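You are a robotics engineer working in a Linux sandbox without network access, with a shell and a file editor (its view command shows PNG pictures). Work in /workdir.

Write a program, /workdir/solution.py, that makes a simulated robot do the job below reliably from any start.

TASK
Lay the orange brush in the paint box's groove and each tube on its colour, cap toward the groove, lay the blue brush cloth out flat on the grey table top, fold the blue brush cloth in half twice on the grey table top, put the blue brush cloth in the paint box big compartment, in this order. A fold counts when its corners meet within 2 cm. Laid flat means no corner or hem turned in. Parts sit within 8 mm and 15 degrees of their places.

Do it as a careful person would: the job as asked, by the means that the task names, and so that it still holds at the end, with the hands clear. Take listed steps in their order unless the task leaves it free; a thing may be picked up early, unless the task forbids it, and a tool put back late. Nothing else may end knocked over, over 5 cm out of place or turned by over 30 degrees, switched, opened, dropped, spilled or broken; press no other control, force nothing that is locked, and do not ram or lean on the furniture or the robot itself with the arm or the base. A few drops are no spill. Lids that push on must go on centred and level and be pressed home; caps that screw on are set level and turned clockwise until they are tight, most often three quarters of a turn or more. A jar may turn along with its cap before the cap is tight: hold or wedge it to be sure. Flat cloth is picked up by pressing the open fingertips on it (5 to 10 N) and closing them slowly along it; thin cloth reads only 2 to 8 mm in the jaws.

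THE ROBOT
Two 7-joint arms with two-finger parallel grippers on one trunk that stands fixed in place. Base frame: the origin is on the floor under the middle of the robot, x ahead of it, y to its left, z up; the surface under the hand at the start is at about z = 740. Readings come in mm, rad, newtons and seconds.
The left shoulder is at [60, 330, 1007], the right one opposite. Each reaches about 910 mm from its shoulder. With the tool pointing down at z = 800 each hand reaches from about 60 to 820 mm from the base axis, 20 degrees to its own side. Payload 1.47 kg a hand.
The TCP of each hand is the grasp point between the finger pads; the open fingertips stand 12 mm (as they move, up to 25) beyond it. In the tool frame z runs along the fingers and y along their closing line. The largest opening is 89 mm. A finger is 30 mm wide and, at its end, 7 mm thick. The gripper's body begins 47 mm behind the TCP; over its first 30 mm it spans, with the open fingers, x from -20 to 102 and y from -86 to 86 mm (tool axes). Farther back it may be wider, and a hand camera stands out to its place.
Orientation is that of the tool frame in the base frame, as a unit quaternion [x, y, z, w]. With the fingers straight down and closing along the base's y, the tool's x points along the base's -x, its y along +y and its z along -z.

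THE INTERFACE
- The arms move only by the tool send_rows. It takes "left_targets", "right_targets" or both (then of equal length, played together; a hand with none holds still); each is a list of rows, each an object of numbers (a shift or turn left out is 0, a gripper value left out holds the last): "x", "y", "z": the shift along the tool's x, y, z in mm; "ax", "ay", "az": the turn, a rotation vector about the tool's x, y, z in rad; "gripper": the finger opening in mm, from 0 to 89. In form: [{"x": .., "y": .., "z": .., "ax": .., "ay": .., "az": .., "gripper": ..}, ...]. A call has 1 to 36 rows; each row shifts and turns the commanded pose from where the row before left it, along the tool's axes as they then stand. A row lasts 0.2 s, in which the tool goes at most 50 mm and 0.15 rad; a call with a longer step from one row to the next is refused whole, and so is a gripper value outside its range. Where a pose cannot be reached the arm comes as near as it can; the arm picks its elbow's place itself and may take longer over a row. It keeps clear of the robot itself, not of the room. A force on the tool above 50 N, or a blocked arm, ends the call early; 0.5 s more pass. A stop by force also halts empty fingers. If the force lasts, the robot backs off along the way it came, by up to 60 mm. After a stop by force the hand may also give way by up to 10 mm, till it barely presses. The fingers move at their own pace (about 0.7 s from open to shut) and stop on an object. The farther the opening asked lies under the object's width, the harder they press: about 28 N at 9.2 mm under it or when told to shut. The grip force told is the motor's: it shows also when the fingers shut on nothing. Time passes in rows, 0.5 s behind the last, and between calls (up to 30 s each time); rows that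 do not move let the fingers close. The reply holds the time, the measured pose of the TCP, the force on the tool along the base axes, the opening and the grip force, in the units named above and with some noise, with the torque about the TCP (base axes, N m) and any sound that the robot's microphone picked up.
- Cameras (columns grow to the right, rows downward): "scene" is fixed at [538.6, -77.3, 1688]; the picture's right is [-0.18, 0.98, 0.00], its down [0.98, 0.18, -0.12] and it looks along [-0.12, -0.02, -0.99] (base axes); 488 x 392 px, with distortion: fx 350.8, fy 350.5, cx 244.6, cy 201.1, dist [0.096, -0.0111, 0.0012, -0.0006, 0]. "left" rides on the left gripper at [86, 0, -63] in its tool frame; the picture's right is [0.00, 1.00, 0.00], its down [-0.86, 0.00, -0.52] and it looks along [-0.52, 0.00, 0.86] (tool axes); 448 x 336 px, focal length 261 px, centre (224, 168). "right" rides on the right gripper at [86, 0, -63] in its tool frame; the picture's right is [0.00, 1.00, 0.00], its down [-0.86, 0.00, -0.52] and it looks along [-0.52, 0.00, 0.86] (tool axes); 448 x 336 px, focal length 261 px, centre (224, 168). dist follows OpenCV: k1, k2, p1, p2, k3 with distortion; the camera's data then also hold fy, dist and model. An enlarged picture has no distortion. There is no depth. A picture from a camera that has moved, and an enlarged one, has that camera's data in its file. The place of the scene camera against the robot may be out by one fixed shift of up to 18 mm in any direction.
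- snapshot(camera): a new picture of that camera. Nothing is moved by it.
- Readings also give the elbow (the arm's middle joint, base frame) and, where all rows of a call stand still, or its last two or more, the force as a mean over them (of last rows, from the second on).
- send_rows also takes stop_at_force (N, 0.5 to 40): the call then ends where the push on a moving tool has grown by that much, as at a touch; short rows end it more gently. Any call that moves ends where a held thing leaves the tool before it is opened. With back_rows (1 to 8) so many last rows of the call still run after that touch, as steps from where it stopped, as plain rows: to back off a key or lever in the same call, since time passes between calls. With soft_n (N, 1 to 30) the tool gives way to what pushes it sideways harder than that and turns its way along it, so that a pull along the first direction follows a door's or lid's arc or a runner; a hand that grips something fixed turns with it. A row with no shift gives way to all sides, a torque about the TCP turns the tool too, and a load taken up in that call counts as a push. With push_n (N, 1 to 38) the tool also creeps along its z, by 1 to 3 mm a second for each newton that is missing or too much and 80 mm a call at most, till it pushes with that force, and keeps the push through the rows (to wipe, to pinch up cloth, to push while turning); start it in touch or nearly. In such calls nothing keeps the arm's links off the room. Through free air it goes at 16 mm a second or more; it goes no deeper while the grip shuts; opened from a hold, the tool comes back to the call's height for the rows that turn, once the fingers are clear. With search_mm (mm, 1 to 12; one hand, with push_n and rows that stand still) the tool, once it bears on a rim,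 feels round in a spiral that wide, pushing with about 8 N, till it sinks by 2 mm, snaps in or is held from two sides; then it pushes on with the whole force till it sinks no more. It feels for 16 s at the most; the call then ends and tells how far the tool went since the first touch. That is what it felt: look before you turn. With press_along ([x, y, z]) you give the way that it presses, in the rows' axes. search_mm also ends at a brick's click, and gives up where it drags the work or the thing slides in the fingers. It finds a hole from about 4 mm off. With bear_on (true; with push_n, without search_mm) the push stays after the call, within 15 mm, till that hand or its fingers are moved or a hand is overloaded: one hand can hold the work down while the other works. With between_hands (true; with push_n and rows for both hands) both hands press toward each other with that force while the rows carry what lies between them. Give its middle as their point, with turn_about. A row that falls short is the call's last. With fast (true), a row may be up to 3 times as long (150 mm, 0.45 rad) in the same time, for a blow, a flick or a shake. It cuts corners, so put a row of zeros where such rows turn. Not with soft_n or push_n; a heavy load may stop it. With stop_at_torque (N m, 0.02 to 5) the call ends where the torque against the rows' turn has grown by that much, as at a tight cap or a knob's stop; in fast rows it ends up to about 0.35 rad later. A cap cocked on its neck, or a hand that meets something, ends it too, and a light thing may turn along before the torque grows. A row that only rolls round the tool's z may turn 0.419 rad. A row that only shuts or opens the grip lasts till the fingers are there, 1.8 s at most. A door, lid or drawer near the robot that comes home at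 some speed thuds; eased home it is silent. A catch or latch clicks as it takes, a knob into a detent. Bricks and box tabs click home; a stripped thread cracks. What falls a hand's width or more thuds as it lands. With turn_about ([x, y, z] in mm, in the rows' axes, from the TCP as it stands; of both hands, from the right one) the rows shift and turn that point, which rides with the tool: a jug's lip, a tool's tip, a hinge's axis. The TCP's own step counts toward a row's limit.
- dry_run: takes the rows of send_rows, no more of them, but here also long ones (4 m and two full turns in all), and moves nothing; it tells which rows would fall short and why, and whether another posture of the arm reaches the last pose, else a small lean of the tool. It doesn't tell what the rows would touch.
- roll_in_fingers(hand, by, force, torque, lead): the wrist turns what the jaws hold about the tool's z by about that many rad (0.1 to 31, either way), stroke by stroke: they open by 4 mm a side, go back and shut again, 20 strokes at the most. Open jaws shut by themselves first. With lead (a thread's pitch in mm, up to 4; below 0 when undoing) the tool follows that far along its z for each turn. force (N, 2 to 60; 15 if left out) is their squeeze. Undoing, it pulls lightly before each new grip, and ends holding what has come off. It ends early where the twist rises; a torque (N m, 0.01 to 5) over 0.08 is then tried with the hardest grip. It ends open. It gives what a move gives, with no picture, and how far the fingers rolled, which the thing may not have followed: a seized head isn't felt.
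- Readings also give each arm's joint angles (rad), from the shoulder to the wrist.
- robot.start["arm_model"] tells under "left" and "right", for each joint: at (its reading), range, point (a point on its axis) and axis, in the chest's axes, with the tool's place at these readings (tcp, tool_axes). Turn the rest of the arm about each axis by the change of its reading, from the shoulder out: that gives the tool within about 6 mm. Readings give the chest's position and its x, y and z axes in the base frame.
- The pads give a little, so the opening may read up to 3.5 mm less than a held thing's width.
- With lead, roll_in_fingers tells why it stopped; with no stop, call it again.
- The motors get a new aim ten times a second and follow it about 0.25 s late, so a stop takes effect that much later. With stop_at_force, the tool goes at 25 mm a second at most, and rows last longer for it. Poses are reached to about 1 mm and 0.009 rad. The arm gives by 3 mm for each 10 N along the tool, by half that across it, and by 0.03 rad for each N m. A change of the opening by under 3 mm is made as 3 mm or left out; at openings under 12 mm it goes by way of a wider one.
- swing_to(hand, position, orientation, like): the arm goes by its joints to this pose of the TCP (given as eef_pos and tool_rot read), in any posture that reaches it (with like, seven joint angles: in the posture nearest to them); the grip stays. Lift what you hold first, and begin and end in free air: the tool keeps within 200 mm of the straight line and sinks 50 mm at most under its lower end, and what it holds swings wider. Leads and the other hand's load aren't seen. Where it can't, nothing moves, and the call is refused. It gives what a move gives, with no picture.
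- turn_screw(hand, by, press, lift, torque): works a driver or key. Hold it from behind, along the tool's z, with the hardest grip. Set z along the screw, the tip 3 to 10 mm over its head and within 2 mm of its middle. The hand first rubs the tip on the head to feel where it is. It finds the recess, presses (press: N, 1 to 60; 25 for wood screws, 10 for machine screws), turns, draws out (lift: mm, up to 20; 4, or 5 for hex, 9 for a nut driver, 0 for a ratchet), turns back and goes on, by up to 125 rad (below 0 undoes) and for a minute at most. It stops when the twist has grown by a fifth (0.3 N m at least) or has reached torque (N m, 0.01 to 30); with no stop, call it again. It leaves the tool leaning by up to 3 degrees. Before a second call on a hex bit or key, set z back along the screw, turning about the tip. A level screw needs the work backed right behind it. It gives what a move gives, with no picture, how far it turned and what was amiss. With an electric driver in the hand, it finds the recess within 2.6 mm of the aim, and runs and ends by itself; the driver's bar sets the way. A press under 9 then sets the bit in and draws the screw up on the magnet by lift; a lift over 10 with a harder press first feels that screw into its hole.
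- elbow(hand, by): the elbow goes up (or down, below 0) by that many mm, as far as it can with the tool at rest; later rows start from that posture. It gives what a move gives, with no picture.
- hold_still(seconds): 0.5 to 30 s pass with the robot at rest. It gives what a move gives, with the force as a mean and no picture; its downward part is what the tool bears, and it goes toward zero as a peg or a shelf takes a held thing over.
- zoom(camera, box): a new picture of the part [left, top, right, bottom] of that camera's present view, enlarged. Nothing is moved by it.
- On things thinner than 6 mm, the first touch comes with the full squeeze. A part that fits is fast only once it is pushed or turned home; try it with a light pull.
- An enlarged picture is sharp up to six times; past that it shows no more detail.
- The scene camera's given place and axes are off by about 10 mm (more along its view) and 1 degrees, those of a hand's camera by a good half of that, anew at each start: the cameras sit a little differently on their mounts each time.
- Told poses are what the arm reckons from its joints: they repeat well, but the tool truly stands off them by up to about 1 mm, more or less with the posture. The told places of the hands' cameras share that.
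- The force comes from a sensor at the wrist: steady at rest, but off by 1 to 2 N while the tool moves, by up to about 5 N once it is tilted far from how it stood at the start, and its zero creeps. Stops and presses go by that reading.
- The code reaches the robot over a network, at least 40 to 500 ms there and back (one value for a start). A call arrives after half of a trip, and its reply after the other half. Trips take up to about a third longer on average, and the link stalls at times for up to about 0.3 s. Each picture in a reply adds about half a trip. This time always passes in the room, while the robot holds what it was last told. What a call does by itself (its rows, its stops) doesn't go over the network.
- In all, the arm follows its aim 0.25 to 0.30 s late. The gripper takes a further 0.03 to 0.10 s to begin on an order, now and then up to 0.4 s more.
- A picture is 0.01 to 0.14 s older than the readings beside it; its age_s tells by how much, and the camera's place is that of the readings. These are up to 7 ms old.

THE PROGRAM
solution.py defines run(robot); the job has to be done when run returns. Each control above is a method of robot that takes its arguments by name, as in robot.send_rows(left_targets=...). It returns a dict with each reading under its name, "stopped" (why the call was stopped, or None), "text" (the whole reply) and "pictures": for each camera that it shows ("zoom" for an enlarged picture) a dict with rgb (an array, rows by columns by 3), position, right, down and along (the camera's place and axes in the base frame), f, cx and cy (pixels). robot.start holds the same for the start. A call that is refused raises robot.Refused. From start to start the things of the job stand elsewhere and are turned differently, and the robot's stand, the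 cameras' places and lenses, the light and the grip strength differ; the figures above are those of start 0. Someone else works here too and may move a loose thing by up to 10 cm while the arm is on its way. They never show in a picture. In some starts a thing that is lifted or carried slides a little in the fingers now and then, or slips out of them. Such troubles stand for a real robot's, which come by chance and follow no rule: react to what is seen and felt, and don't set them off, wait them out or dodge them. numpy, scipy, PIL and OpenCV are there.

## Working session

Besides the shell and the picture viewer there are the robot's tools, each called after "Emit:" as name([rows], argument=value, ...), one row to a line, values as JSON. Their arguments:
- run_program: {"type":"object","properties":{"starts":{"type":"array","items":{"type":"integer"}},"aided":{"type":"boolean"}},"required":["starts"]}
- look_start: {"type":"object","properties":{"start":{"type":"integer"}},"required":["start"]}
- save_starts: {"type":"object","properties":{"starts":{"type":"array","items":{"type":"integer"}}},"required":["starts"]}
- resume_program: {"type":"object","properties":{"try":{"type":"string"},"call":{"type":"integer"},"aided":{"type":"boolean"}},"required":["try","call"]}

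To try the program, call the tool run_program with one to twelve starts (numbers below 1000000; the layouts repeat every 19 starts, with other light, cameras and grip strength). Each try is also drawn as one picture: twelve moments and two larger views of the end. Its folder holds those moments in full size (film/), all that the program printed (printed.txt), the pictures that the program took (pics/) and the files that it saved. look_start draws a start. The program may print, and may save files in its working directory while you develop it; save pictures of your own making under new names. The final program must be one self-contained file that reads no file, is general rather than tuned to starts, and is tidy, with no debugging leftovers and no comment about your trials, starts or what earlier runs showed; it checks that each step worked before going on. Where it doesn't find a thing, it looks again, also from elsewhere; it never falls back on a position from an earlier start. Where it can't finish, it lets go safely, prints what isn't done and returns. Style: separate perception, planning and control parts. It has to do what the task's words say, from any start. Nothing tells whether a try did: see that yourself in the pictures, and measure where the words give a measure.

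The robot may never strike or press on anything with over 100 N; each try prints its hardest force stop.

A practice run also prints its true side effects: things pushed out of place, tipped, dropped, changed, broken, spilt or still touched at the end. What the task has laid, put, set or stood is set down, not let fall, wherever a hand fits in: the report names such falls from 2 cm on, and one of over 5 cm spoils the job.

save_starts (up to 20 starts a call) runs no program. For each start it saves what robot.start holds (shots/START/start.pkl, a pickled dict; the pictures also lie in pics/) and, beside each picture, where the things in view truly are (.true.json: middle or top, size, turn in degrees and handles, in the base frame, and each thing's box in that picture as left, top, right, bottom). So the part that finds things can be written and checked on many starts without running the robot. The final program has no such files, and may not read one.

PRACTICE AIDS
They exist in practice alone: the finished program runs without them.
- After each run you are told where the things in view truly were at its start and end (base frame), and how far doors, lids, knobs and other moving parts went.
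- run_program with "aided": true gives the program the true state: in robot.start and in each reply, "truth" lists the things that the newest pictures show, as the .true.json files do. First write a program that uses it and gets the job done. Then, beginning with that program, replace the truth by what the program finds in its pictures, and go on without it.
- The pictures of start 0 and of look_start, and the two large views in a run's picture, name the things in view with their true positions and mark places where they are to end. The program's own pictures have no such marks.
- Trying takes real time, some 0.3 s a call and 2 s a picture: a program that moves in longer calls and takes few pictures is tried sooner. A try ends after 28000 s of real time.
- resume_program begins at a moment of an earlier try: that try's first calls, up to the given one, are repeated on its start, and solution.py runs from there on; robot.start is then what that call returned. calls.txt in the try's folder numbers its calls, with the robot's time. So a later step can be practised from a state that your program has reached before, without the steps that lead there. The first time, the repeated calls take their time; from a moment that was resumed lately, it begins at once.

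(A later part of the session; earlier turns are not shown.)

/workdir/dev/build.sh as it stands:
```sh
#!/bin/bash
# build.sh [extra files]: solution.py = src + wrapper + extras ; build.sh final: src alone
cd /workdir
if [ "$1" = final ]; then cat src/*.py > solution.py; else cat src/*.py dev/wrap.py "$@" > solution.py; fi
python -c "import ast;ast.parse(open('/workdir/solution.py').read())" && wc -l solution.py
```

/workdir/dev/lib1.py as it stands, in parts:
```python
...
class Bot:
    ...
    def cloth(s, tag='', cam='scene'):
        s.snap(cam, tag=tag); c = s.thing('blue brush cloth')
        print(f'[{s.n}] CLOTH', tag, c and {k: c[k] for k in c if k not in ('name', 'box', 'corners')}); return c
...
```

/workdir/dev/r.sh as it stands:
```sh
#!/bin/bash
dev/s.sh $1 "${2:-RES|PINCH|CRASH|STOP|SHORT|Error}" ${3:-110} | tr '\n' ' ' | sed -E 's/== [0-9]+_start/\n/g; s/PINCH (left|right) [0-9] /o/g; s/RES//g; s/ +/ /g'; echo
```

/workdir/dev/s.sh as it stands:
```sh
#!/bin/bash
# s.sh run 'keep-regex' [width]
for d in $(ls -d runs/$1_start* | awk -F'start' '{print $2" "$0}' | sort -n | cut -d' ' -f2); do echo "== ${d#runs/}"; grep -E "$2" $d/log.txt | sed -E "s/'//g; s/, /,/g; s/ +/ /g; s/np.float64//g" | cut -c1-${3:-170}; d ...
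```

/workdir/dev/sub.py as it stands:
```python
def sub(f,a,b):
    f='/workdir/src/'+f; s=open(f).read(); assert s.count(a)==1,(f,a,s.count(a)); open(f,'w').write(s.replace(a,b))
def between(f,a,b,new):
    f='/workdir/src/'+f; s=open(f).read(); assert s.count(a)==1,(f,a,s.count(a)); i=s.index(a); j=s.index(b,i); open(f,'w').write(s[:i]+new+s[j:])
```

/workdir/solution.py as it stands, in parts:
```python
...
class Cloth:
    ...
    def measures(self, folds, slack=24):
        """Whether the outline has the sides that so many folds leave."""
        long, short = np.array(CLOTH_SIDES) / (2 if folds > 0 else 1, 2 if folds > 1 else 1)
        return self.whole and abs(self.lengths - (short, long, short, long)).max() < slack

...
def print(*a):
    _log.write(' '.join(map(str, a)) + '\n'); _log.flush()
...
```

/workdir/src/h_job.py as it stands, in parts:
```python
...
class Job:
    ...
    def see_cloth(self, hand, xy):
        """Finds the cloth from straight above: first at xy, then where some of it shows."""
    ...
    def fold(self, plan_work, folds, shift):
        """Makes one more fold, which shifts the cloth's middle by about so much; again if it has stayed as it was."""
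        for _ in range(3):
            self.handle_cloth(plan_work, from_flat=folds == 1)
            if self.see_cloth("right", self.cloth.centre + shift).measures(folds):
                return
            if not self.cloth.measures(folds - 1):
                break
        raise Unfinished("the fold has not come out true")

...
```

Emit:
run_program(starts=[316,361,367,371,328,312,315,348,343,368,362,364], aided=true)

```text
start 316: the program ran to its end; ended at 280 s after 115 calls; force stops 0; side effects: none; picture: runs/077_start316/film.png
truly, at the start (base frame, mm): white small tube middle [548.0, 246.0, 754.0], turned -90.0 degrees; yellow small tube middle [444.0, 114.0, 754.0], turned 90.0 degrees; red small tube middle [548.0, 115.0, 754.0], turned 90.0 degrees; green small tube middle [444.0, 246.0, 754.0], turned -90.0 degrees; blue small tube middle [496.0, 114.0, 754.0], turned 90.0 degrees; black small tube middle [496.0, 246.0, 754.0], turned -90.0 degrees; blue brush cloth middle [730.0, 127.0, 746.0], its own corners [[560.0, 292.0, 754.0], [538.0, 4.0, 741.0], [897.0, -32.0, 741.0], [912.0, 270.0, 741.0]], 100% lying open; grey table top top [573.0, -270.0, 740.0], turned 90.0 degrees; paint box big compartment top [512.0, 180.0, 746.0], turned -90.0 degrees; canvas key middle [441.0, 419.0, 759.0], turned -180.0 degrees; canvas key middle [389.0, 419.0, 759.0], turned -180.0 degrees; canvas key middle [493.0, 419.0, 759.0], turned -180.0 degrees; canvas key middle [337.0, 419.0, 759.0], turned -180.0 degrees; key rest middle [415.0, 455.0, 748.0], turned -90.0 degrees; canvas key middle [441.0, 499.0, 759.0], turned -180.0 degrees; canvas key middle [389.0, 499.0, 759.0], turned -180.0 degrees
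truly, at the end (base frame, mm): white small tube middle [548.0, 246.0, 754.0], turned -90.0 degrees; yellow small tube middle [444.0, 114.0, 754.0], turned 90.0 degrees; red small tube middle [548.0, 115.0, 754.0], turned 90.0 degrees; green small tube middle [444.0, 246.0, 754.0], turned -90.0 degrees; blue small tube middle [496.0, 114.0, 754.0], turned 90.0 degrees; black small tube middle [496.0, 246.0, 754.0], turned -90.0 degrees; orange brush middle [589.0, 181.0, 752.0], turned -90.0 degrees; blue brush cloth middle [494.0, -224.0, 746.0], its own corners [[574.0, -294.0, 746.0], [579.0, -294.0, 741.0], [579.0, -299.0, 743.0], [575.0, -299.0, 744.0]], 27% lying open; grey table top top [573.0, -270.0, 740.0], turned 90.0 degrees; paint box big compartment top [512.0, 180.0, 746.0], turned -90.0 degrees; canvas key middle [337.0, 499.0, 759.0], turned -180.0 degrees; canvas key middle [389.0, 499.0, 759.0], turned -180.0 degrees; canvas key middle [337.0, 419.0, 759.0], turned -180.0 degrees; canvas key middle [389.0, 419.0, 759.0], turned -180.0 degrees; key rest middle [415.0, 455.0, 748.0], turned -90.0 degrees; canvas key middle [441.0, 419.0, 759.0], turned -180.0 degrees

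start 361: the program ran to its end; ended at 255 s after 118 calls; force stops 0; side effects: none; picture: runs/077_start361/film.png
truly, at the start (base frame, mm): white small tube middle [548.0, 146.0, 754.0], turned -90.0 degrees; yellow small tube middle [444.0, 14.0, 754.0], turned 90.0 degrees; red small tube middle [548.0, 15.0, 754.0], turned 90.0 degrees; green small tube middle [444.0, 146.0, 754.0], turned -90.0 degrees; blue small tube middle [496.0, 14.0, 754.0], turned 90.0 degrees; black small tube middle [496.0, 146.0, 754.0], turned -90.0 degrees; blue brush cloth middle [714.0, 22.0, 747.0], its own corners [[559.0, 201.0, 751.0], [513.0, -79.0, 741.0], [867.0, -151.0, 741.0], [907.0, 149.0, 741.0]], 100% lying open; grey table top top [573.0, -370.0, 740.0], turned 90.0 degrees; paint box big compartment top [512.0, 80.0, 746.0], turned -90.0 degrees; paint box middle [438.0, 80.0, 753.0], turned -90.0 degrees; canvas key middle [441.0, 319.0, 759.0], turned -180.0 degrees; canvas key middle [389.0, 319.0, 759.0], turned -180.0 degrees; canvas key middle [493.0, 319.0, 759.0], turned -180.0 degrees; canvas key middle [337.0, 319.0, 759.0], turned -180.0 degrees; key rest middle [415.0, 355.0, 748.0], turned -90.0 degrees; canvas key middle [441.0, 399.0, 759.0], turned -180.0 degrees
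truly, at the end (base frame, mm): white small tube middle [548.0, 146.0, 754.0], turned -90.0 degrees; yellow small tube middle [444.0, 14.0, 754.0], turned 90.0 degrees; red small tube middle [548.0, 15.0, 754.0], turned 90.0 degrees; green small tube middle [444.0, 146.0, 754.0], turned -90.0 degrees; blue small tube middle [496.0, 14.0, 754.0], turned 90.0 degrees; black small tube middle [496.0, 146.0, 754.0], turned -90.0 degrees; orange brush middle [589.0, 81.0, 752.0], turned -90.0 degrees; blue brush cloth middle [494.0, -330.0, 746.0], its own corners [[582.0, -396.0, 747.0], [577.0, -400.0, 741.0], [580.0, -403.0, 743.0], [577.0, -402.0, 744.0]], 27% lying open; grey table top top [573.0, -370.0, 740.0], turned 90.0 degrees; paint box big compartment top [512.0, 80.0, 746.0], turned -90.0 degrees; long stretcher bar middle [275.0, 660.0, 757.0], turned 90.0 degrees; canvas key middle [337.0, 399.0, 759.0], turned -180.0 degrees; canvas key middle [389.0, 399.0, 759.0], turned -180.0 degrees; canvas key middle [441.0, 399.0, 759.0], turned -180.0 degrees; canvas key middle [493.0, 399.0, 759.0], turned -180.0 degrees; key rest middle [415.0, 355.0, 748.0], turned -90.0 degrees

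start 367: the program ran to its end; ended at 186 s after 78 calls; force stops 0; side effects: none; picture: runs/077_start367/film.png
truly, at the start (base frame, mm): white small tube middle [548.0, 246.0, 754.0], turned -90.0 degrees; yellow small tube middle [444.0, 114.0, 754.0], turned 90.0 degrees; red small tube middle [548.0, 115.0, 754.0], turned 90.0 degrees; green small tube middle [444.0, 246.0, 754.0], turned -90.0 degrees; blue small tube middle [496.0, 114.0, 754.0], turned 90.0 degrees; black small tube middle [496.0, 246.0, 754.0], turned -90.0 degrees; blue brush cloth middle [738.0, 120.0, 745.0], its own corners [[575.0, 291.0, 748.0], [542.0, 3.0, 741.0], [900.0, -44.0, 741.0], [925.0, 257.0, 741.0]], 100% lying open; grey table top top [573.0, -270.0, 740.0], turned 90.0 degrees; paint box big compartment top [512.0, 180.0, 746.0], turned -90.0 degrees; canvas key middle [441.0, 419.0, 759.0], turned -180.0 degrees; canvas key middle [493.0, 419.0, 759.0], turned -180.0 degrees; canvas key middle [389.0, 419.0, 759.0], turned -180.0 degrees; canvas key middle [337.0, 419.0, 759.0], turned -180.0 degrees; key rest middle [415.0, 455.0, 748.0], turned -90.0 degrees; canvas key middle [441.0, 499.0, 759.0], turned -180.0 degrees; canvas key middle [493.0, 499.0, 759.0], turned -180.0 degrees
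truly, at the end (base frame, mm): white small tube middle [548.0, 246.0, 754.0], turned -90.0 degrees; yellow small tube middle [444.0, 114.0, 754.0], turned 90.0 degrees; red small tube middle [548.0, 115.0, 754.0], turned 90.0 degrees; green small tube middle [444.0, 246.0, 754.0], turned -90.0 degrees; blue small tube middle [496.0, 114.0, 754.0], turned 90.0 degrees; black small tube middle [496.0, 246.0, 754.0], turned -90.0 degrees; orange brush middle [589.0, 181.0, 752.0], turned -90.0 degrees; blue brush cloth middle [486.0, -228.0, 746.0], its own corners [[575.0, -292.0, 747.0], [568.0, -299.0, 741.0], [572.0, -298.0, 743.0], [570.0, -301.0, 744.0]], 26% lying open; grey table top top [573.0, -270.0, 740.0], turned 90.0 degrees; paint box big compartment top [512.0, 180.0, 746.0], turned -90.0 degrees; canvas key middle [337.0, 499.0, 759.0], turned -180.0 degrees; canvas key middle [389.0, 499.0, 759.0], turned -180.0 degrees; canvas key middle [441.0, 499.0, 759.0], turned -180.0 degrees; canvas key middle [337.0, 419.0, 759.0], turned -180.0 degrees; canvas key middle [389.0, 419.0, 759.0], turned -180.0 degrees; key rest middle [415.0, 455.0, 748.0], turned -90.0 degrees

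start 371: the program ran to its end; ended at 199 s after 81 calls; force stops 0; side effects: none; picture: runs/077_start371/film.png
truly, at the start (base frame, mm): white small tube middle [548.0, 246.0, 754.0], turned -90.0 degrees; yellow small tube middle [444.0, 114.0, 754.0], turned 90.0 degrees; red small tube middle [548.0, 114.0, 754.0], turned 90.0 degrees; green small tube middle [444.0, 246.0, 754.0], turned -90.0 degrees; blue small tube middle [496.0, 114.0, 754.0], turned 90.0 degrees; black small tube middle [496.0, 246.0, 754.0], turned -90.0 degrees; orange brush middle [589.0, 180.0, 752.0], turned -90.0 degrees; blue brush cloth middle [764.0, 137.0, 744.0], its own corners [[617.0, 311.0, 760.0], [573.0, 24.0, 748.0], [930.0, -21.0, 741.0], [923.0, 273.0, 741.0]], 94% lying open; grey table top top [573.0, -270.0, 740.0], turned 90.0 degrees; paint box big compartment top [512.0, 180.0, 746.0], turned -90.0 degrees; paint box middle [438.0, 180.0, 753.0], turned -90.0 degrees; canvas key middle [389.0, 419.0, 759.0], turned -180.0 degrees; canvas key middle [337.0, 419.0, 759.0], turned -180.0 degrees; canvas key middle [441.0, 419.0, 759.0], turned -180.0 degrees; canvas key middle [493.0, 419.0, 759.0], turned -180.0 degrees; key rest middle [415.0, 455.0, 748.0], turned -90.0 degrees
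truly, at the end (base frame, mm): white small tube middle [548.0, 246.0, 754.0], turned -90.0 degrees; yellow small tube middle [444.0, 114.0, 754.0], turned 90.0 degrees; red small tube middle [548.0, 114.0, 754.0], turned 90.0 degrees; green small tube middle [444.0, 246.0, 754.0], turned -90.0 degrees; blue small tube middle [496.0, 114.0, 754.0], turned 90.0 degrees; black small tube middle [496.0, 246.0, 754.0], turned -90.0 degrees; orange brush middle [589.0, 180.0, 752.0], turned -90.0 degrees; blue brush cloth middle [486.0, -226.0, 746.0], its own corners [[568.0, -292.0, 746.0], [571.0, -298.0, 741.0], [573.0, -298.0, 743.0], [564.0, -299.0, 744.0]], 27% lying open; grey table top top [573.0, -270.0, 740.0], turned 90.0 degrees; paint box big compartment top [512.0, 180.0, 746.0], turned -90.0 degrees; canvas key middle [337.0, 499.0, 759.0], turned 180.0 degrees; canvas key middle [389.0, 499.0, 759.0], turned 180.0 degrees; canvas key middle [441.0, 499.0, 759.0], turned 180.0 degrees; canvas key middle [337.0, 419.0, 759.0], turned -180.0 degrees; canvas key middle [389.0, 419.0, 759.0], turned -180.0 degrees; key rest middle [415.0, 455.0, 748.0], turned -90.0 degrees

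start 328: the program ran to its end; ended at 181 s after 75 calls; force stops 0; side effects: none; picture: runs/077_start328/film.png
truly, at the start (base frame, mm): white small tube middle [548.0, 246.0, 754.0], turned -90.0 degrees; yellow small tube middle [444.0, 114.0, 754.0], turned 90.0 degrees; red small tube middle [548.0, 114.0, 754.0], turned 90.0 degrees; green small tube middle [444.0, 246.0, 754.0], turned -90.0 degrees; blue small tube middle [496.0, 114.0, 754.0], turned 90.0 degrees; black small tube middle [496.0, 246.0, 754.0], turned -90.0 degrees; orange brush middle [589.0, 180.0, 752.0], turned -90.0 degrees; blue brush cloth middle [746.0, 185.0, 745.0], its own corners [[542.0, 306.0, 762.0], [589.0, 16.0, 757.0], [943.0, 65.0, 741.0], [894.0, 364.0, 741.0]], 100% lying open; grey table top top [572.0, -270.0, 740.0], turned 90.0 degrees; paint box big compartment top [512.0, 180.0, 746.0], turned -90.0 degrees; canvas key middle [493.0, 419.0, 759.0], turned -180.0 degrees; canvas key middle [441.0, 419.0, 759.0], turned -180.0 degrees; canvas key middle [389.0, 419.0, 759.0], turned -180.0 degrees; paint box middle [438.0, 180.0, 753.0], turned -90.0 degrees; key rest middle [415.0, 455.0, 748.0], turned -90.0 degrees; canvas key middle [337.0, 419.0, 759.0], turned -180.0 degrees
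truly, at the end (base frame, mm): white small tube middle [548.0, 246.0, 754.0], turned -90.0 degrees; yellow small tube middle [444.0, 114.0, 754.0], turned 90.0 degrees; red small tube middle [548.0, 114.0, 754.0], turned 90.0 degrees; green small tube middle [444.0, 246.0, 754.0], turned -90.0 degrees; blue small tube middle [496.0, 114.0, 754.0], turned 90.0 degrees; black small tube middle [496.0, 246.0, 754.0], turned -90.0 degrees; orange brush middle [589.0, 180.0, 752.0], turned -90.0 degrees; blue brush cloth middle [487.0, -228.0, 745.0], its own corners [[574.0, -291.0, 747.0], [570.0, -302.0, 741.0], [573.0, -301.0, 742.0], [569.0, -300.0, 744.0]], 27% lying open; grey table top top [572.0, -270.0, 740.0], turned 90.0 degrees; paint box big compartment top [512.0, 180.0, 746.0], turned -90.0 degrees; canvas key middle [337.0, 499.0, 759.0], turned 180.0 degrees; canvas key middle [389.0, 499.0, 759.0], turned 180.0 degrees; canvas key middle [441.0, 499.0, 759.0], turned 180.0 degrees; canvas key middle [337.0, 419.0, 759.0], turned -180.0 degrees; canvas key middle [389.0, 419.0, 759.0], turned -180.0 degrees; key rest middle [415.0, 455.0, 748.0], turned -90.0 degrees

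start 312: the program ran to its end; ended at 192 s after 82 calls; force stops 0; side effects: none; picture: runs/077_start312/film.png
truly, at the start (base frame, mm): white small tube middle [548.0, 296.0, 754.0], turned -90.0 degrees; yellow small tube middle [444.0, 164.0, 754.0], turned 90.0 degrees; red small tube middle [548.0, 165.0, 754.0], turned 90.0 degrees; green small tube middle [444.0, 296.0, 754.0], turned -90.0 degrees; blue small tube middle [496.0, 164.0, 754.0], turned 90.0 degrees; black small tube middle [496.0, 296.0, 754.0], turned -90.0 degrees; orange brush middle [589.0, 231.0, 752.0], turned -90.0 degrees; blue brush cloth middle [721.0, 164.0, 746.0], its own corners [[532.0, 304.0, 771.0], [544.0, 17.0, 741.0], [907.0, 26.0, 741.0], [884.0, 328.0, 741.0]], 100% lying open; grey table top top [573.0, -220.0, 740.0], turned 90.0 degrees; paint box big compartment top [512.0, 230.0, 746.0], turned -90.0 degrees; paint box middle [438.0, 230.0, 753.0], turned -90.0 degrees; canvas key middle [389.0, 469.0, 759.0], turned -180.0 degrees; canvas key middle [337.0, 469.0, 759.0], turned -180.0 degrees; canvas key middle [441.0, 469.0, 759.0], turned -180.0 degrees; canvas key middle [493.0, 469.0, 759.0], turned -180.0 degrees; key rest middle [415.0, 505.0, 748.0], turned -90.0 degrees
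truly, at the end (base frame, mm): white small tube middle [548.0, 296.0, 754.0], turned -90.0 degrees; yellow small tube middle [444.0, 164.0, 754.0], turned 90.0 degrees; red small tube middle [548.0, 165.0, 754.0], turned 90.0 degrees; green small tube middle [444.0, 296.0, 754.0], turned -90.0 degrees; blue small tube middle [496.0, 164.0, 754.0], turned 90.0 degrees; black small tube middle [496.0, 296.0, 754.0], turned -90.0 degrees; orange brush middle [589.0, 231.0, 752.0], turned -90.0 degrees; blue brush cloth middle [486.0, -176.0, 746.0], its own corners [[571.0, -243.0, 747.0], [570.0, -246.0, 741.0], [573.0, -249.0, 743.0], [566.0, -249.0, 744.0]], 27% lying open; grey table top top [573.0, -220.0, 740.0], turned 90.0 degrees; paint box big compartment top [512.0, 230.0, 746.0], turned -90.0 degrees; canvas key middle [337.0, 549.0, 759.0], turned -180.0 degrees; canvas key middle [389.0, 549.0, 759.0], turned -180.0 degrees; canvas key middle [337.0, 469.0, 759.0], turned -180.0 degrees; canvas key middle [389.0, 469.0, 759.0], turned -180.0 degrees; canvas key middle [441.0, 549.0, 759.0], turned -180.0 degrees; key rest middle [415.0, 505.0, 748.0], turned -90.0 degrees

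start 315: the program ran to its end; ended at 256 s after 115 calls; force stops 0; side effects: none; picture: runs/077_start315/film.png
truly, at the start (base frame, mm): white small tube middle [548.0, 246.0, 754.0], turned -90.0 degrees; yellow small tube middle [444.0, 114.0, 754.0], turned 90.0 degrees; red small tube middle [548.0, 114.0, 754.0], turned 90.0 degrees; green small tube middle [444.0, 246.0, 754.0], turned -90.0 degrees; blue small tube middle [496.0, 114.0, 754.0], turned 90.0 degrees; black small tube middle [496.0, 246.0, 754.0], turned -90.0 degrees; orange brush middle [589.0, 180.0, 752.0], turned -90.0 degrees; blue brush cloth middle [758.0, 188.0, 745.0], its own corners [[555.0, 304.0, 762.0], [613.0, 12.0, 763.0], [921.0, 68.0, 741.0], [907.0, 365.0, 741.0]], 96% lying open; grey table top top [573.0, -270.0, 740.0], turned 90.0 degrees; paint box big compartment top [512.0, 180.0, 746.0], turned -90.0 degrees; paint box middle [438.0, 180.0, 753.0], turned -90.0 degrees; canvas key middle [389.0, 419.0, 759.0], turned -180.0 degrees; canvas key middle [441.0, 419.0, 759.0], turned -180.0 degrees; canvas key middle [337.0, 419.0, 759.0], turned -180.0 degrees; canvas key middle [493.0, 419.0, 759.0], turned -180.0 degrees; key rest middle [415.0, 455.0, 748.0], turned -90.0 degrees
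truly, at the end (base frame, mm): white small tube middle [548.0, 246.0, 754.0], turned -90.0 degrees; yellow small tube middle [444.0, 114.0, 754.0], turned 90.0 degrees; red small tube middle [548.0, 114.0, 754.0], turned 90.0 degrees; green small tube middle [444.0, 246.0, 754.0], turned -90.0 degrees; blue small tube middle [496.0, 114.0, 754.0], turned 90.0 degrees; black small tube middle [496.0, 246.0, 754.0], turned -90.0 degrees; orange brush middle [589.0, 180.0, 752.0], turned -90.0 degrees; blue brush cloth middle [495.0, -226.0, 746.0], its own corners [[581.0, -292.0, 747.0], [578.0, -299.0, 741.0], [581.0, -300.0, 743.0], [576.0, -299.0, 744.0]], 27% lying open; grey table top top [573.0, -270.0, 740.0], turned 90.0 degrees; paint box big compartment top [512.0, 180.0, 746.0], turned -90.0 degrees; canvas key middle [337.0, 499.0, 759.0], turned 180.0 degrees; canvas key middle [389.0, 499.0, 759.0], turned 180.0 degrees; canvas key middle [441.0, 499.0, 759.0], turned 180.0 degrees; canvas key middle [337.0, 419.0, 759.0], turned -180.0 degrees; canvas key middle [389.0, 419.0, 759.0], turned -180.0 degrees; key rest middle [415.0, 455.0, 748.0], turned -90.0 degrees

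start 348: the program ran to its end; ended at 184 s after 76 calls; force stops 0; side effects: none; picture: runs/077_start348/film.png
truly, at the start (base frame, mm): white small tube middle [548.0, 246.0, 754.0], turned -90.0 degrees; yellow small tube middle [444.0, 114.0, 754.0], turned 90.0 degrees; red small tube middle [548.0, 115.0, 754.0], turned 90.0 degrees; green small tube middle [444.0, 246.0, 754.0], turned -90.0 degrees; blue small tube middle [496.0, 114.0, 754.0], turned 90.0 degrees; black small tube middle [496.0, 246.0, 754.0], turned -90.0 degrees; blue brush cloth middle [738.0, 120.0, 745.0], its own corners [[575.0, 291.0, 748.0], [542.0, 3.0, 741.0], [900.0, -44.0, 741.0], [925.0, 257.0, 741.0]], 100% lying open; grey table top top [573.0, -270.0, 740.0], turned 90.0 degrees; paint box big compartment top [512.0, 180.0, 746.0], turned -90.0 degrees; canvas key middle [493.0, 419.0, 759.0], turned -180.0 degrees; canvas key middle [441.0, 419.0, 759.0], turned -180.0 degrees; canvas key middle [389.0, 419.0, 759.0], turned -180.0 degrees; canvas key middle [493.0, 499.0, 759.0], turned -180.0 degrees; canvas key middle [441.0, 499.0, 759.0], turned -180.0 degrees; key rest middle [415.0, 455.0, 748.0], turned -90.0 degrees; canvas key middle [389.0, 499.0, 759.0], turned -180.0 degrees
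truly, at the end (base frame, mm): white small tube middle [548.0, 246.0, 754.0], turned -90.0 degrees; yellow small tube middle [444.0, 114.0, 754.0], turned 90.0 degrees; red small tube middle [548.0, 115.0, 754.0], turned 90.0 degrees; green small tube middle [444.0, 246.0, 754.0], turned -90.0 degrees; blue small tube middle [496.0, 114.0, 754.0], turned 90.0 degrees; black small tube middle [496.0, 246.0, 754.0], turned -90.0 degrees; orange brush middle [589.0, 181.0, 752.0], turned -90.0 degrees; blue brush cloth middle [483.0, -217.0, 746.0], its own corners [[573.0, -279.0, 747.0], [568.0, -286.0, 741.0], [572.0, -284.0, 742.0], [568.0, -287.0, 744.0]], 27% lying open; grey table top top [573.0, -270.0, 740.0], turned 90.0 degrees; paint box big compartment top [512.0, 180.0, 746.0], turned -90.0 degrees; canvas key middle [337.0, 499.0, 759.0], turned -180.0 degrees; canvas key middle [389.0, 499.0, 759.0], turned -180.0 degrees; canvas key middle [441.0, 499.0, 759.0], turned -180.0 degrees; canvas key middle [337.0, 419.0, 759.0], turned -180.0 degrees; canvas key middle [389.0, 419.0, 759.0], turned -180.0 degrees; key rest middle [415.0, 455.0, 748.0], turned -90.0 degrees

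start 343: the program ran to its end; ended at 185 s after 76 calls; force stops 0; side effects: none; picture: runs/077_start343/film.png
truly, at the start (base frame, mm): white small tube middle [548.0, 246.0, 754.0], turned -90.0 degrees; yellow small tube middle [444.0, 114.0, 754.0], turned 90.0 degrees; red small tube middle [548.0, 114.0, 754.0], turned 90.0 degrees; green small tube middle [444.0, 246.0, 754.0], turned -90.0 degrees; blue small tube middle [496.0, 114.0, 754.0], turned 90.0 degrees; black small tube middle [496.0, 246.0, 754.0], turned -90.0 degrees; orange brush middle [589.0, 180.0, 752.0], turned -90.0 degrees; blue brush cloth middle [754.0, 210.0, 745.0], its own corners [[567.0, 351.0, 741.0], [580.0, 63.0, 752.0], [932.0, 63.0, 741.0], [928.0, 365.0, 741.0]], 100% lying open; grey table top top [572.0, -270.0, 740.0], turned 90.0 degrees; paint box big compartment top [512.0, 180.0, 746.0], turned -90.0 degrees; canvas key middle [441.0, 419.0, 759.0], turned -180.0 degrees; canvas key middle [493.0, 419.0, 759.0], turned -180.0 degrees; canvas key middle [389.0, 419.0, 759.0], turned -180.0 degrees; paint box middle [438.0, 180.0, 753.0], turned -90.0 degrees; key rest middle [415.0, 455.0, 748.0], turned -90.0 degrees; canvas key middle [441.0, 499.0, 759.0], turned 180.0 degrees
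truly, at the end (base frame, mm): white small tube middle [548.0, 246.0, 754.0], turned -90.0 degrees; yellow small tube middle [444.0, 114.0, 754.0], turned 90.0 degrees; red small tube middle [548.0, 114.0, 754.0], turned 90.0 degrees; green small tube middle [444.0, 246.0, 754.0], turned -90.0 degrees; blue small tube middle [496.0, 114.0, 754.0], turned 90.0 degrees; black small tube middle [496.0, 246.0, 754.0], turned -90.0 degrees; orange brush middle [589.0, 180.0, 752.0], turned -90.0 degrees; blue brush cloth middle [485.0, -224.0, 746.0], its own corners [[570.0, -289.0, 746.0], [570.0, -296.0, 741.0], [574.0, -296.0, 743.0], [566.0, -297.0, 744.0]], 27% lying open; grey table top top [572.0, -270.0, 740.0], turned 90.0 degrees; paint box big compartment top [512.0, 180.0, 746.0], turned -90.0 degrees; key rest middle [415.0, 455.0, 748.0], turned -90.0 degrees; canvas key middle [441.0, 419.0, 759.0], turned -180.0 degrees; canvas key middle [493.0, 419.0, 759.0], turned -180.0 degrees

start 368: the program ran to its end; ended at 176 s after 77 calls; force stops 0; side effects: none; picture: runs/077_start368/film.png
truly, at the start (base frame, mm): white small tube middle [548.0, 246.0, 754.0], turned -90.0 degrees; yellow small tube middle [444.0, 114.0, 754.0], turned 90.0 degrees; red small tube middle [548.0, 114.0, 754.0], turned 90.0 degrees; green small tube middle [444.0, 246.0, 754.0], turned -90.0 degrees; blue small tube middle [496.0, 114.0, 754.0], turned 90.0 degrees; black small tube middle [496.0, 246.0, 754.0], turned -90.0 degrees; orange brush middle [589.0, 180.0, 752.0], turned -90.0 degrees; blue brush cloth middle [762.0, 202.0, 745.0], its own corners [[553.0, 308.0, 766.0], [617.0, 20.0, 754.0], [949.0, 104.0, 762.0],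 [902.0, 383.0, 741.0]], 98% lying open; grey table top top [572.0, -270.0, 740.0], turned 90.0 degrees; paint box big compartment top [512.0, 180.0, 746.0], turned -90.0 degrees; canvas key middle [389.0, 419.0, 759.0], turned -180.0 degrees; canvas key middle [337.0, 419.0, 759.0], turned -180.0 degrees; paint box middle [438.0, 180.0, 753.0], turned -90.0 degrees; canvas key middle [441.0, 419.0, 759.0], turned -180.0 degrees; canvas key middle [493.0, 419.0, 759.0], turned -180.0 degrees; key rest middle [415.0, 455.0, 748.0], turned -90.0 degrees
truly, at the end (base frame, mm): white small tube middle [548.0, 246.0, 754.0], turned -90.0 degrees; yellow small tube middle [444.0, 114.0, 754.0], turned 90.0 degrees; red small tube middle [548.0, 114.0, 754.0], turned 90.0 degrees; green small tube middle [444.0, 246.0, 754.0], turned -90.0 degrees; blue small tube middle [496.0, 114.0, 754.0], turned 90.0 degrees; black small tube middle [496.0, 246.0, 754.0], turned -90.0 degrees; orange brush middle [589.0, 180.0, 752.0], turned -90.0 degrees; blue brush cloth middle [486.0, -227.0, 746.0], its own corners [[571.0, -293.0, 747.0], [570.0, -302.0, 741.0], [572.0, -300.0, 742.0], [567.0, -299.0, 744.0]], 27% lying open; grey table top top [572.0, -270.0, 740.0], turned 90.0 degrees; paint box big compartment top [512.0, 180.0, 746.0], turned -90.0 degrees; canvas key middle [337.0, 499.0, 759.0], turned 180.0 degrees; canvas key middle [389.0, 499.0, 759.0], turned 180.0 degrees; canvas key middle [441.0, 499.0, 759.0], turned 180.0 degrees; canvas key middle [337.0, 419.0, 759.0], turned -180.0 degrees; canvas key middle [389.0, 419.0, 759.0], turned -180.0 degrees; key rest middle [415.0, 455.0, 748.0], turned -90.0 degrees

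start 362: the program ran to its end; ended at 217 s after 80 calls; force stops 0; side effects: none; picture: runs/077_start362/film.png
truly, at the start (base frame, mm): white small tube middle [548.0, 246.0, 754.0], turned -90.0 degrees; yellow small tube middle [444.0, 114.0, 754.0], turned 90.0 degrees; red small tube middle [548.0, 114.0, 754.0], turned 90.0 degrees; green small tube middle [444.0, 246.0, 754.0], turned -90.0 degrees; blue small tube middle [496.0, 114.0, 754.0], turned 90.0 degrees; black small tube middle [496.0, 246.0, 754.0], turned -90.0 degrees; orange brush middle [589.0, 180.0, 752.0], turned -90.0 degrees; blue brush cloth middle [754.0, 210.0, 745.0], its own corners [[567.0, 351.0, 741.0], [580.0, 63.0, 752.0], [932.0, 63.0, 741.0], [928.0, 365.0, 741.0]], 100% lying open; grey table top top [572.0, -270.0, 740.0], turned 90.0 degrees; paint box big compartment top [512.0, 180.0, 746.0], turned -90.0 degrees; canvas key middle [441.0, 419.0, 759.0], turned -180.0 degrees; canvas key middle [493.0, 419.0, 759.0], turned -180.0 degrees; canvas key middle [389.0, 419.0, 759.0], turned -180.0 degrees; key rest middle [415.0, 455.0, 748.0], turned -90.0 degrees; canvas key middle [441.0, 499.0, 759.0], turned 180.0 degrees; canvas key middle [337.0, 419.0, 759.0], turned -180.0 degrees
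truly, at the end (base frame, mm): white small tube middle [548.0, 246.0, 754.0], turned -90.0 degrees; yellow small tube middle [444.0, 114.0, 754.0], turned 90.0 degrees; red small tube middle [548.0, 114.0, 754.0], turned 90.0 degrees; green small tube middle [444.0, 246.0, 754.0], turned -90.0 degrees; blue small tube middle [496.0, 114.0, 754.0], turned 90.0 degrees; black small tube middle [496.0, 246.0, 754.0], turned -90.0 degrees; orange brush middle [589.0, 180.0, 752.0], turned -90.0 degrees; blue brush cloth middle [485.0, -227.0, 746.0], its own corners [[570.0, -294.0, 748.0], [571.0, -298.0, 741.0], [573.0, -300.0, 743.0], [566.0, -302.0, 744.0]], 27% lying open; grey table top top [572.0, -270.0, 740.0], turned 90.0 degrees; paint box big compartment top [512.0, 180.0, 746.0], turned -90.0 degrees; canvas key middle [337.0, 499.0, 759.0], turned 180.0 degrees; canvas key middle [389.0, 499.0, 759.0], turned 180.0 degrees; canvas key middle [441.0, 499.0, 759.0], turned 180.0 degrees; canvas key middle [337.0, 419.0, 759.0], turned -180.0 degrees; canvas key middle [389.0, 419.0, 759.0], turned -180.0 degrees; key rest middle [415.0, 455.0, 748.0], turned -90.0 degrees

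start 364: the program ran to its end; ended at 195 s after 76 calls; force stops 0; side effects: none; picture: runs/077_start364/film.png
truly, at the start (base frame, mm): white small tube middle [548.0, 296.0, 754.0], turned -90.0 degrees; yellow small tube middle [444.0, 164.0, 754.0], turned 90.0 degrees; red small tube middle [548.0, 164.0, 754.0], turned 90.0 degrees; green small tube middle [444.0, 296.0, 754.0], turned -90.0 degrees; blue small tube middle [496.0, 164.0, 754.0], turned 90.0 degrees; black small tube middle [496.0, 296.0, 754.0], turned -90.0 degrees; orange brush middle [589.0, 230.0, 752.0], turned -90.0 degrees; blue brush cloth middle [763.0, 214.0, 745.0], its own corners [[576.0, 348.0, 747.0], [597.0, 60.0, 741.0], [928.0, 82.0, 741.0], [923.0, 381.0, 741.0]], 99% lying open; grey table top top [573.0, -220.0, 740.0], turned 90.0 degrees; paint box big compartment top [512.0, 230.0, 746.0], turned -90.0 degrees; paint box middle [438.0, 230.0, 753.0], turned -90.0 degrees; canvas key middle [389.0, 469.0, 759.0], turned -180.0 degrees; canvas key middle [337.0, 469.0, 759.0], turned -180.0 degrees; canvas key middle [441.0, 469.0, 759.0], turned -180.0 degrees; canvas key middle [493.0, 469.0, 759.0], turned -180.0 degrees; key rest middle [415.0, 505.0, 748.0], turned -90.0 degrees
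truly, at the end (base frame, mm): white small tube middle [548.0, 296.0, 754.0], turned -90.0 degrees; yellow small tube middle [444.0, 164.0, 754.0], turned 90.0 degrees; red small tube middle [548.0, 164.0, 754.0], turned 90.0 degrees; green small tube middle [444.0, 296.0, 754.0], turned -90.0 degrees; blue small tube middle [496.0, 164.0, 754.0], turned 90.0 degrees; black small tube middle [496.0, 296.0, 754.0], turned -90.0 degrees; orange brush middle [589.0, 230.0, 752.0], turned -90.0 degrees; blue brush cloth middle [486.0, -177.0, 746.0], its own corners [[571.0, -242.0, 747.0], [570.0, -250.0, 741.0], [572.0, -250.0, 743.0], [567.0, -249.0, 744.0]], 27% lying open; grey table top top [573.0, -220.0, 740.0], turned 90.0 degrees; paint box big compartment top [512.0, 230.0, 746.0], turned -90.0 degrees; canvas key middle [337.0, 549.0, 759.0], turned 180.0 degrees; canvas key middle [389.0, 549.0, 759.0], turned 180.0 degrees; canvas key middle [337.0, 469.0, 759.0], turned -180.0 degrees; canvas key middle [389.0, 469.0, 759.0], turned -180.0 degrees; canvas key middle [441.0, 549.0, 759.0], turned 180.0 degrees; key rest middle [415.0, 505.0, 748.0], turned -90.0 degrees
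```

```bash
cd /workdir; dev/r.sh 077 'RES|PINCH|NOTE|CRASH|STOP|SHORT|Unfin'
```

```text
312 o2.4 True o2.4 True f1 -3,-4 2,-2 top 759 304,184,308,178 o6.0 True f2 3,-3,2 -4,-3,3 1,3,6 max 8 top 774 
315 o2.4 True o2.4 True NOTE lopsided left o2.4 True o2.8 True f1 -5,-3 2,0 top 759 304,185,307,178 o6.0 True f2 3,-1,2 -2,0,3 3,7,6 max 10 top 771 
316 o2.3 True o2.3 True NOTE lopsided left o2.3 True o2.3 True f1 2,-6 0,-6 top 760 296,183,312,178 o5.1 True f2 0,-5,2 -4,-5,3 -5,0,5 max 8 top 773 
328 o2.3 True o2.3 True f1 -2,-1 2,1 top 759 302,185,304,177 o6.8 True f2 3,1,1 -1,2,3 4,11,6 max 13 top 769 
343 o2.4 True o2.4 True f1 -3,-1 3,-1 top 759 303,183,306,178 o6.3 True f2 4,0,2 -4,-1,3 0,7,5 max 9 top 770 
348 o2.4 True o2.4 True f1 -5,1 3,2 top 760 307,184,305,170 o6.4 True f2 4,2,1 0,-1,3 5,7,6 max 10 top 772 
361 o2.4 True o2.4 True NOTE lopsided left o2.9 True o2.9 True f1 -2,-3 3,-3 top 758 302,186,309,177 o6.0 True f2 3,-3,2 0,-2,3 5,4,6 max 9 top 773 
362 o2.5 True o2.8 True f1 -2,-3 3,-2 top 759 304,184,308,178 o6.4 True f2 2,-2,2 -5,-4,3 -1,4,7 max 10 top 772 
364 o2.4 True o2.4 True f1 -2,-1 2,0 top 759 302,183,306,177 o6.4 True f2 2,0,2 -3,1,3 1,8,6 max 10 top 768 
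367 o2.4 True o2.4 True f1 -1,-1 3,0 top 759 303,184,306,177 o6.0 True f2 4,1,2 2,-2,3 7,7,6 max 12 top 771 
368 o3.0 True o2.2 True f1 -3,-2 3,2 top 759 303,181,305,177 o6.3 True f2 2,2,1 -3,3,3 1,9,6 max 11 top 770 
371 NOTE not still there right o2.2 True o2.2 True f1 -2,-4 3,-1 top 759 302,185,307,178 o5.9 True f2 2,0,2 -7,-1,3 -3,6,5 max 9 top 775 
```

```bash
cd /workdir && python - <<'EOF'
exec(open('/workdir/dev/sub.py').read())
sub('h_job.py', '''            if self.see_cloth("right", self.cloth.centre + shift).measures(folds):
                return
''', '''            centre = self.cloth.centre + shift
            if any(self.see_cloth(hand, centre).measures(folds) for hand in ("right", "left")):
                return
''')
EOF
dev/build.sh final; awk 'length>120{print FILENAME": "FNR}' solution.py; python -m pyflakes solution.py 2>&1 | head; python - <<'EOF'
import ast,re
s=open('/workdir/solution.py').read(); t=ast.parse(s)
names=set()
for n in ast.walk(t):
    if isinstance(n,(ast.FunctionDef,ast.ClassDef)): names.add(n.name)
for n in t.body:
    if isinstance(n,ast.Assign):
        for x in ast.walk(n.targets[0]):
            if isinstance(x,ast.Name): names.add(x.id)
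print([n for n in names if len(re.findall(r'\b'+n+r'\b',s))<2])
EOF
cp solution.py final_078.py; cp -r src old_src_078; cat dev/rp.py | head -30
```

```text
1673 solution.py
python3.13: No module named pyflakes
[]
# rp.py run: for tries of the final build, redo the survey offline and write p*.pkl + log.txt
import sys,glob,json,pickle,os
from PIL import Image
exec(''.join(open(f).read() for f in sorted(glob.glob('src/*.py'))))
class Stub:
    def __init__(s,*a): pass
    def __getattr__(s,n): return lambda *a,**k: True
Arms=Stub
def load(f):
    d=json.load(open(f[:-4]+'.json')); d['rgb']=np.array(Image.open(f).convert('RGB')); return d
for d in sorted(glob.glob(f'runs/{sys.argv[1]}_start*')):
    fs=[f for f in sorted(glob.glob(d+'/pics/*.png')) if not os.path.basename(f).startswith('000')]; it=iter(fs)
    class R:
        def snapshot(s,camera):
            f=next(it); assert camera in f,(f,camera); return {'pictures':{camera:load(f)}}
    job=Job(R()); job.survey()
    open(d+'/log.txt','w').write(f'CAL [{job.box.xy[0]:.1f} {job.box.xy[1]:.1f}] {math.degrees(job.box.yaw):.2f} 0\n')
    for f in it:
        n,cam=os.path.basename(f)[:-4].split('_'); pic=load(f); z=pic['position'][2]-740; down=pic['along'][2]<-0.98
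        tag='see_cloth' if down and z>500 else 'see_box' if down else 'close'
        pickle.dump(dict(pic=pic,truth=None,mounts=job.eyes.mounts,balances=job.eyes.balances),open(f'{d}/p{n}_{cam}_{tag}.pkl','wb'))
    print(d,job.box.xy.round(1),job.eyes.balances['left'].round(2))
```

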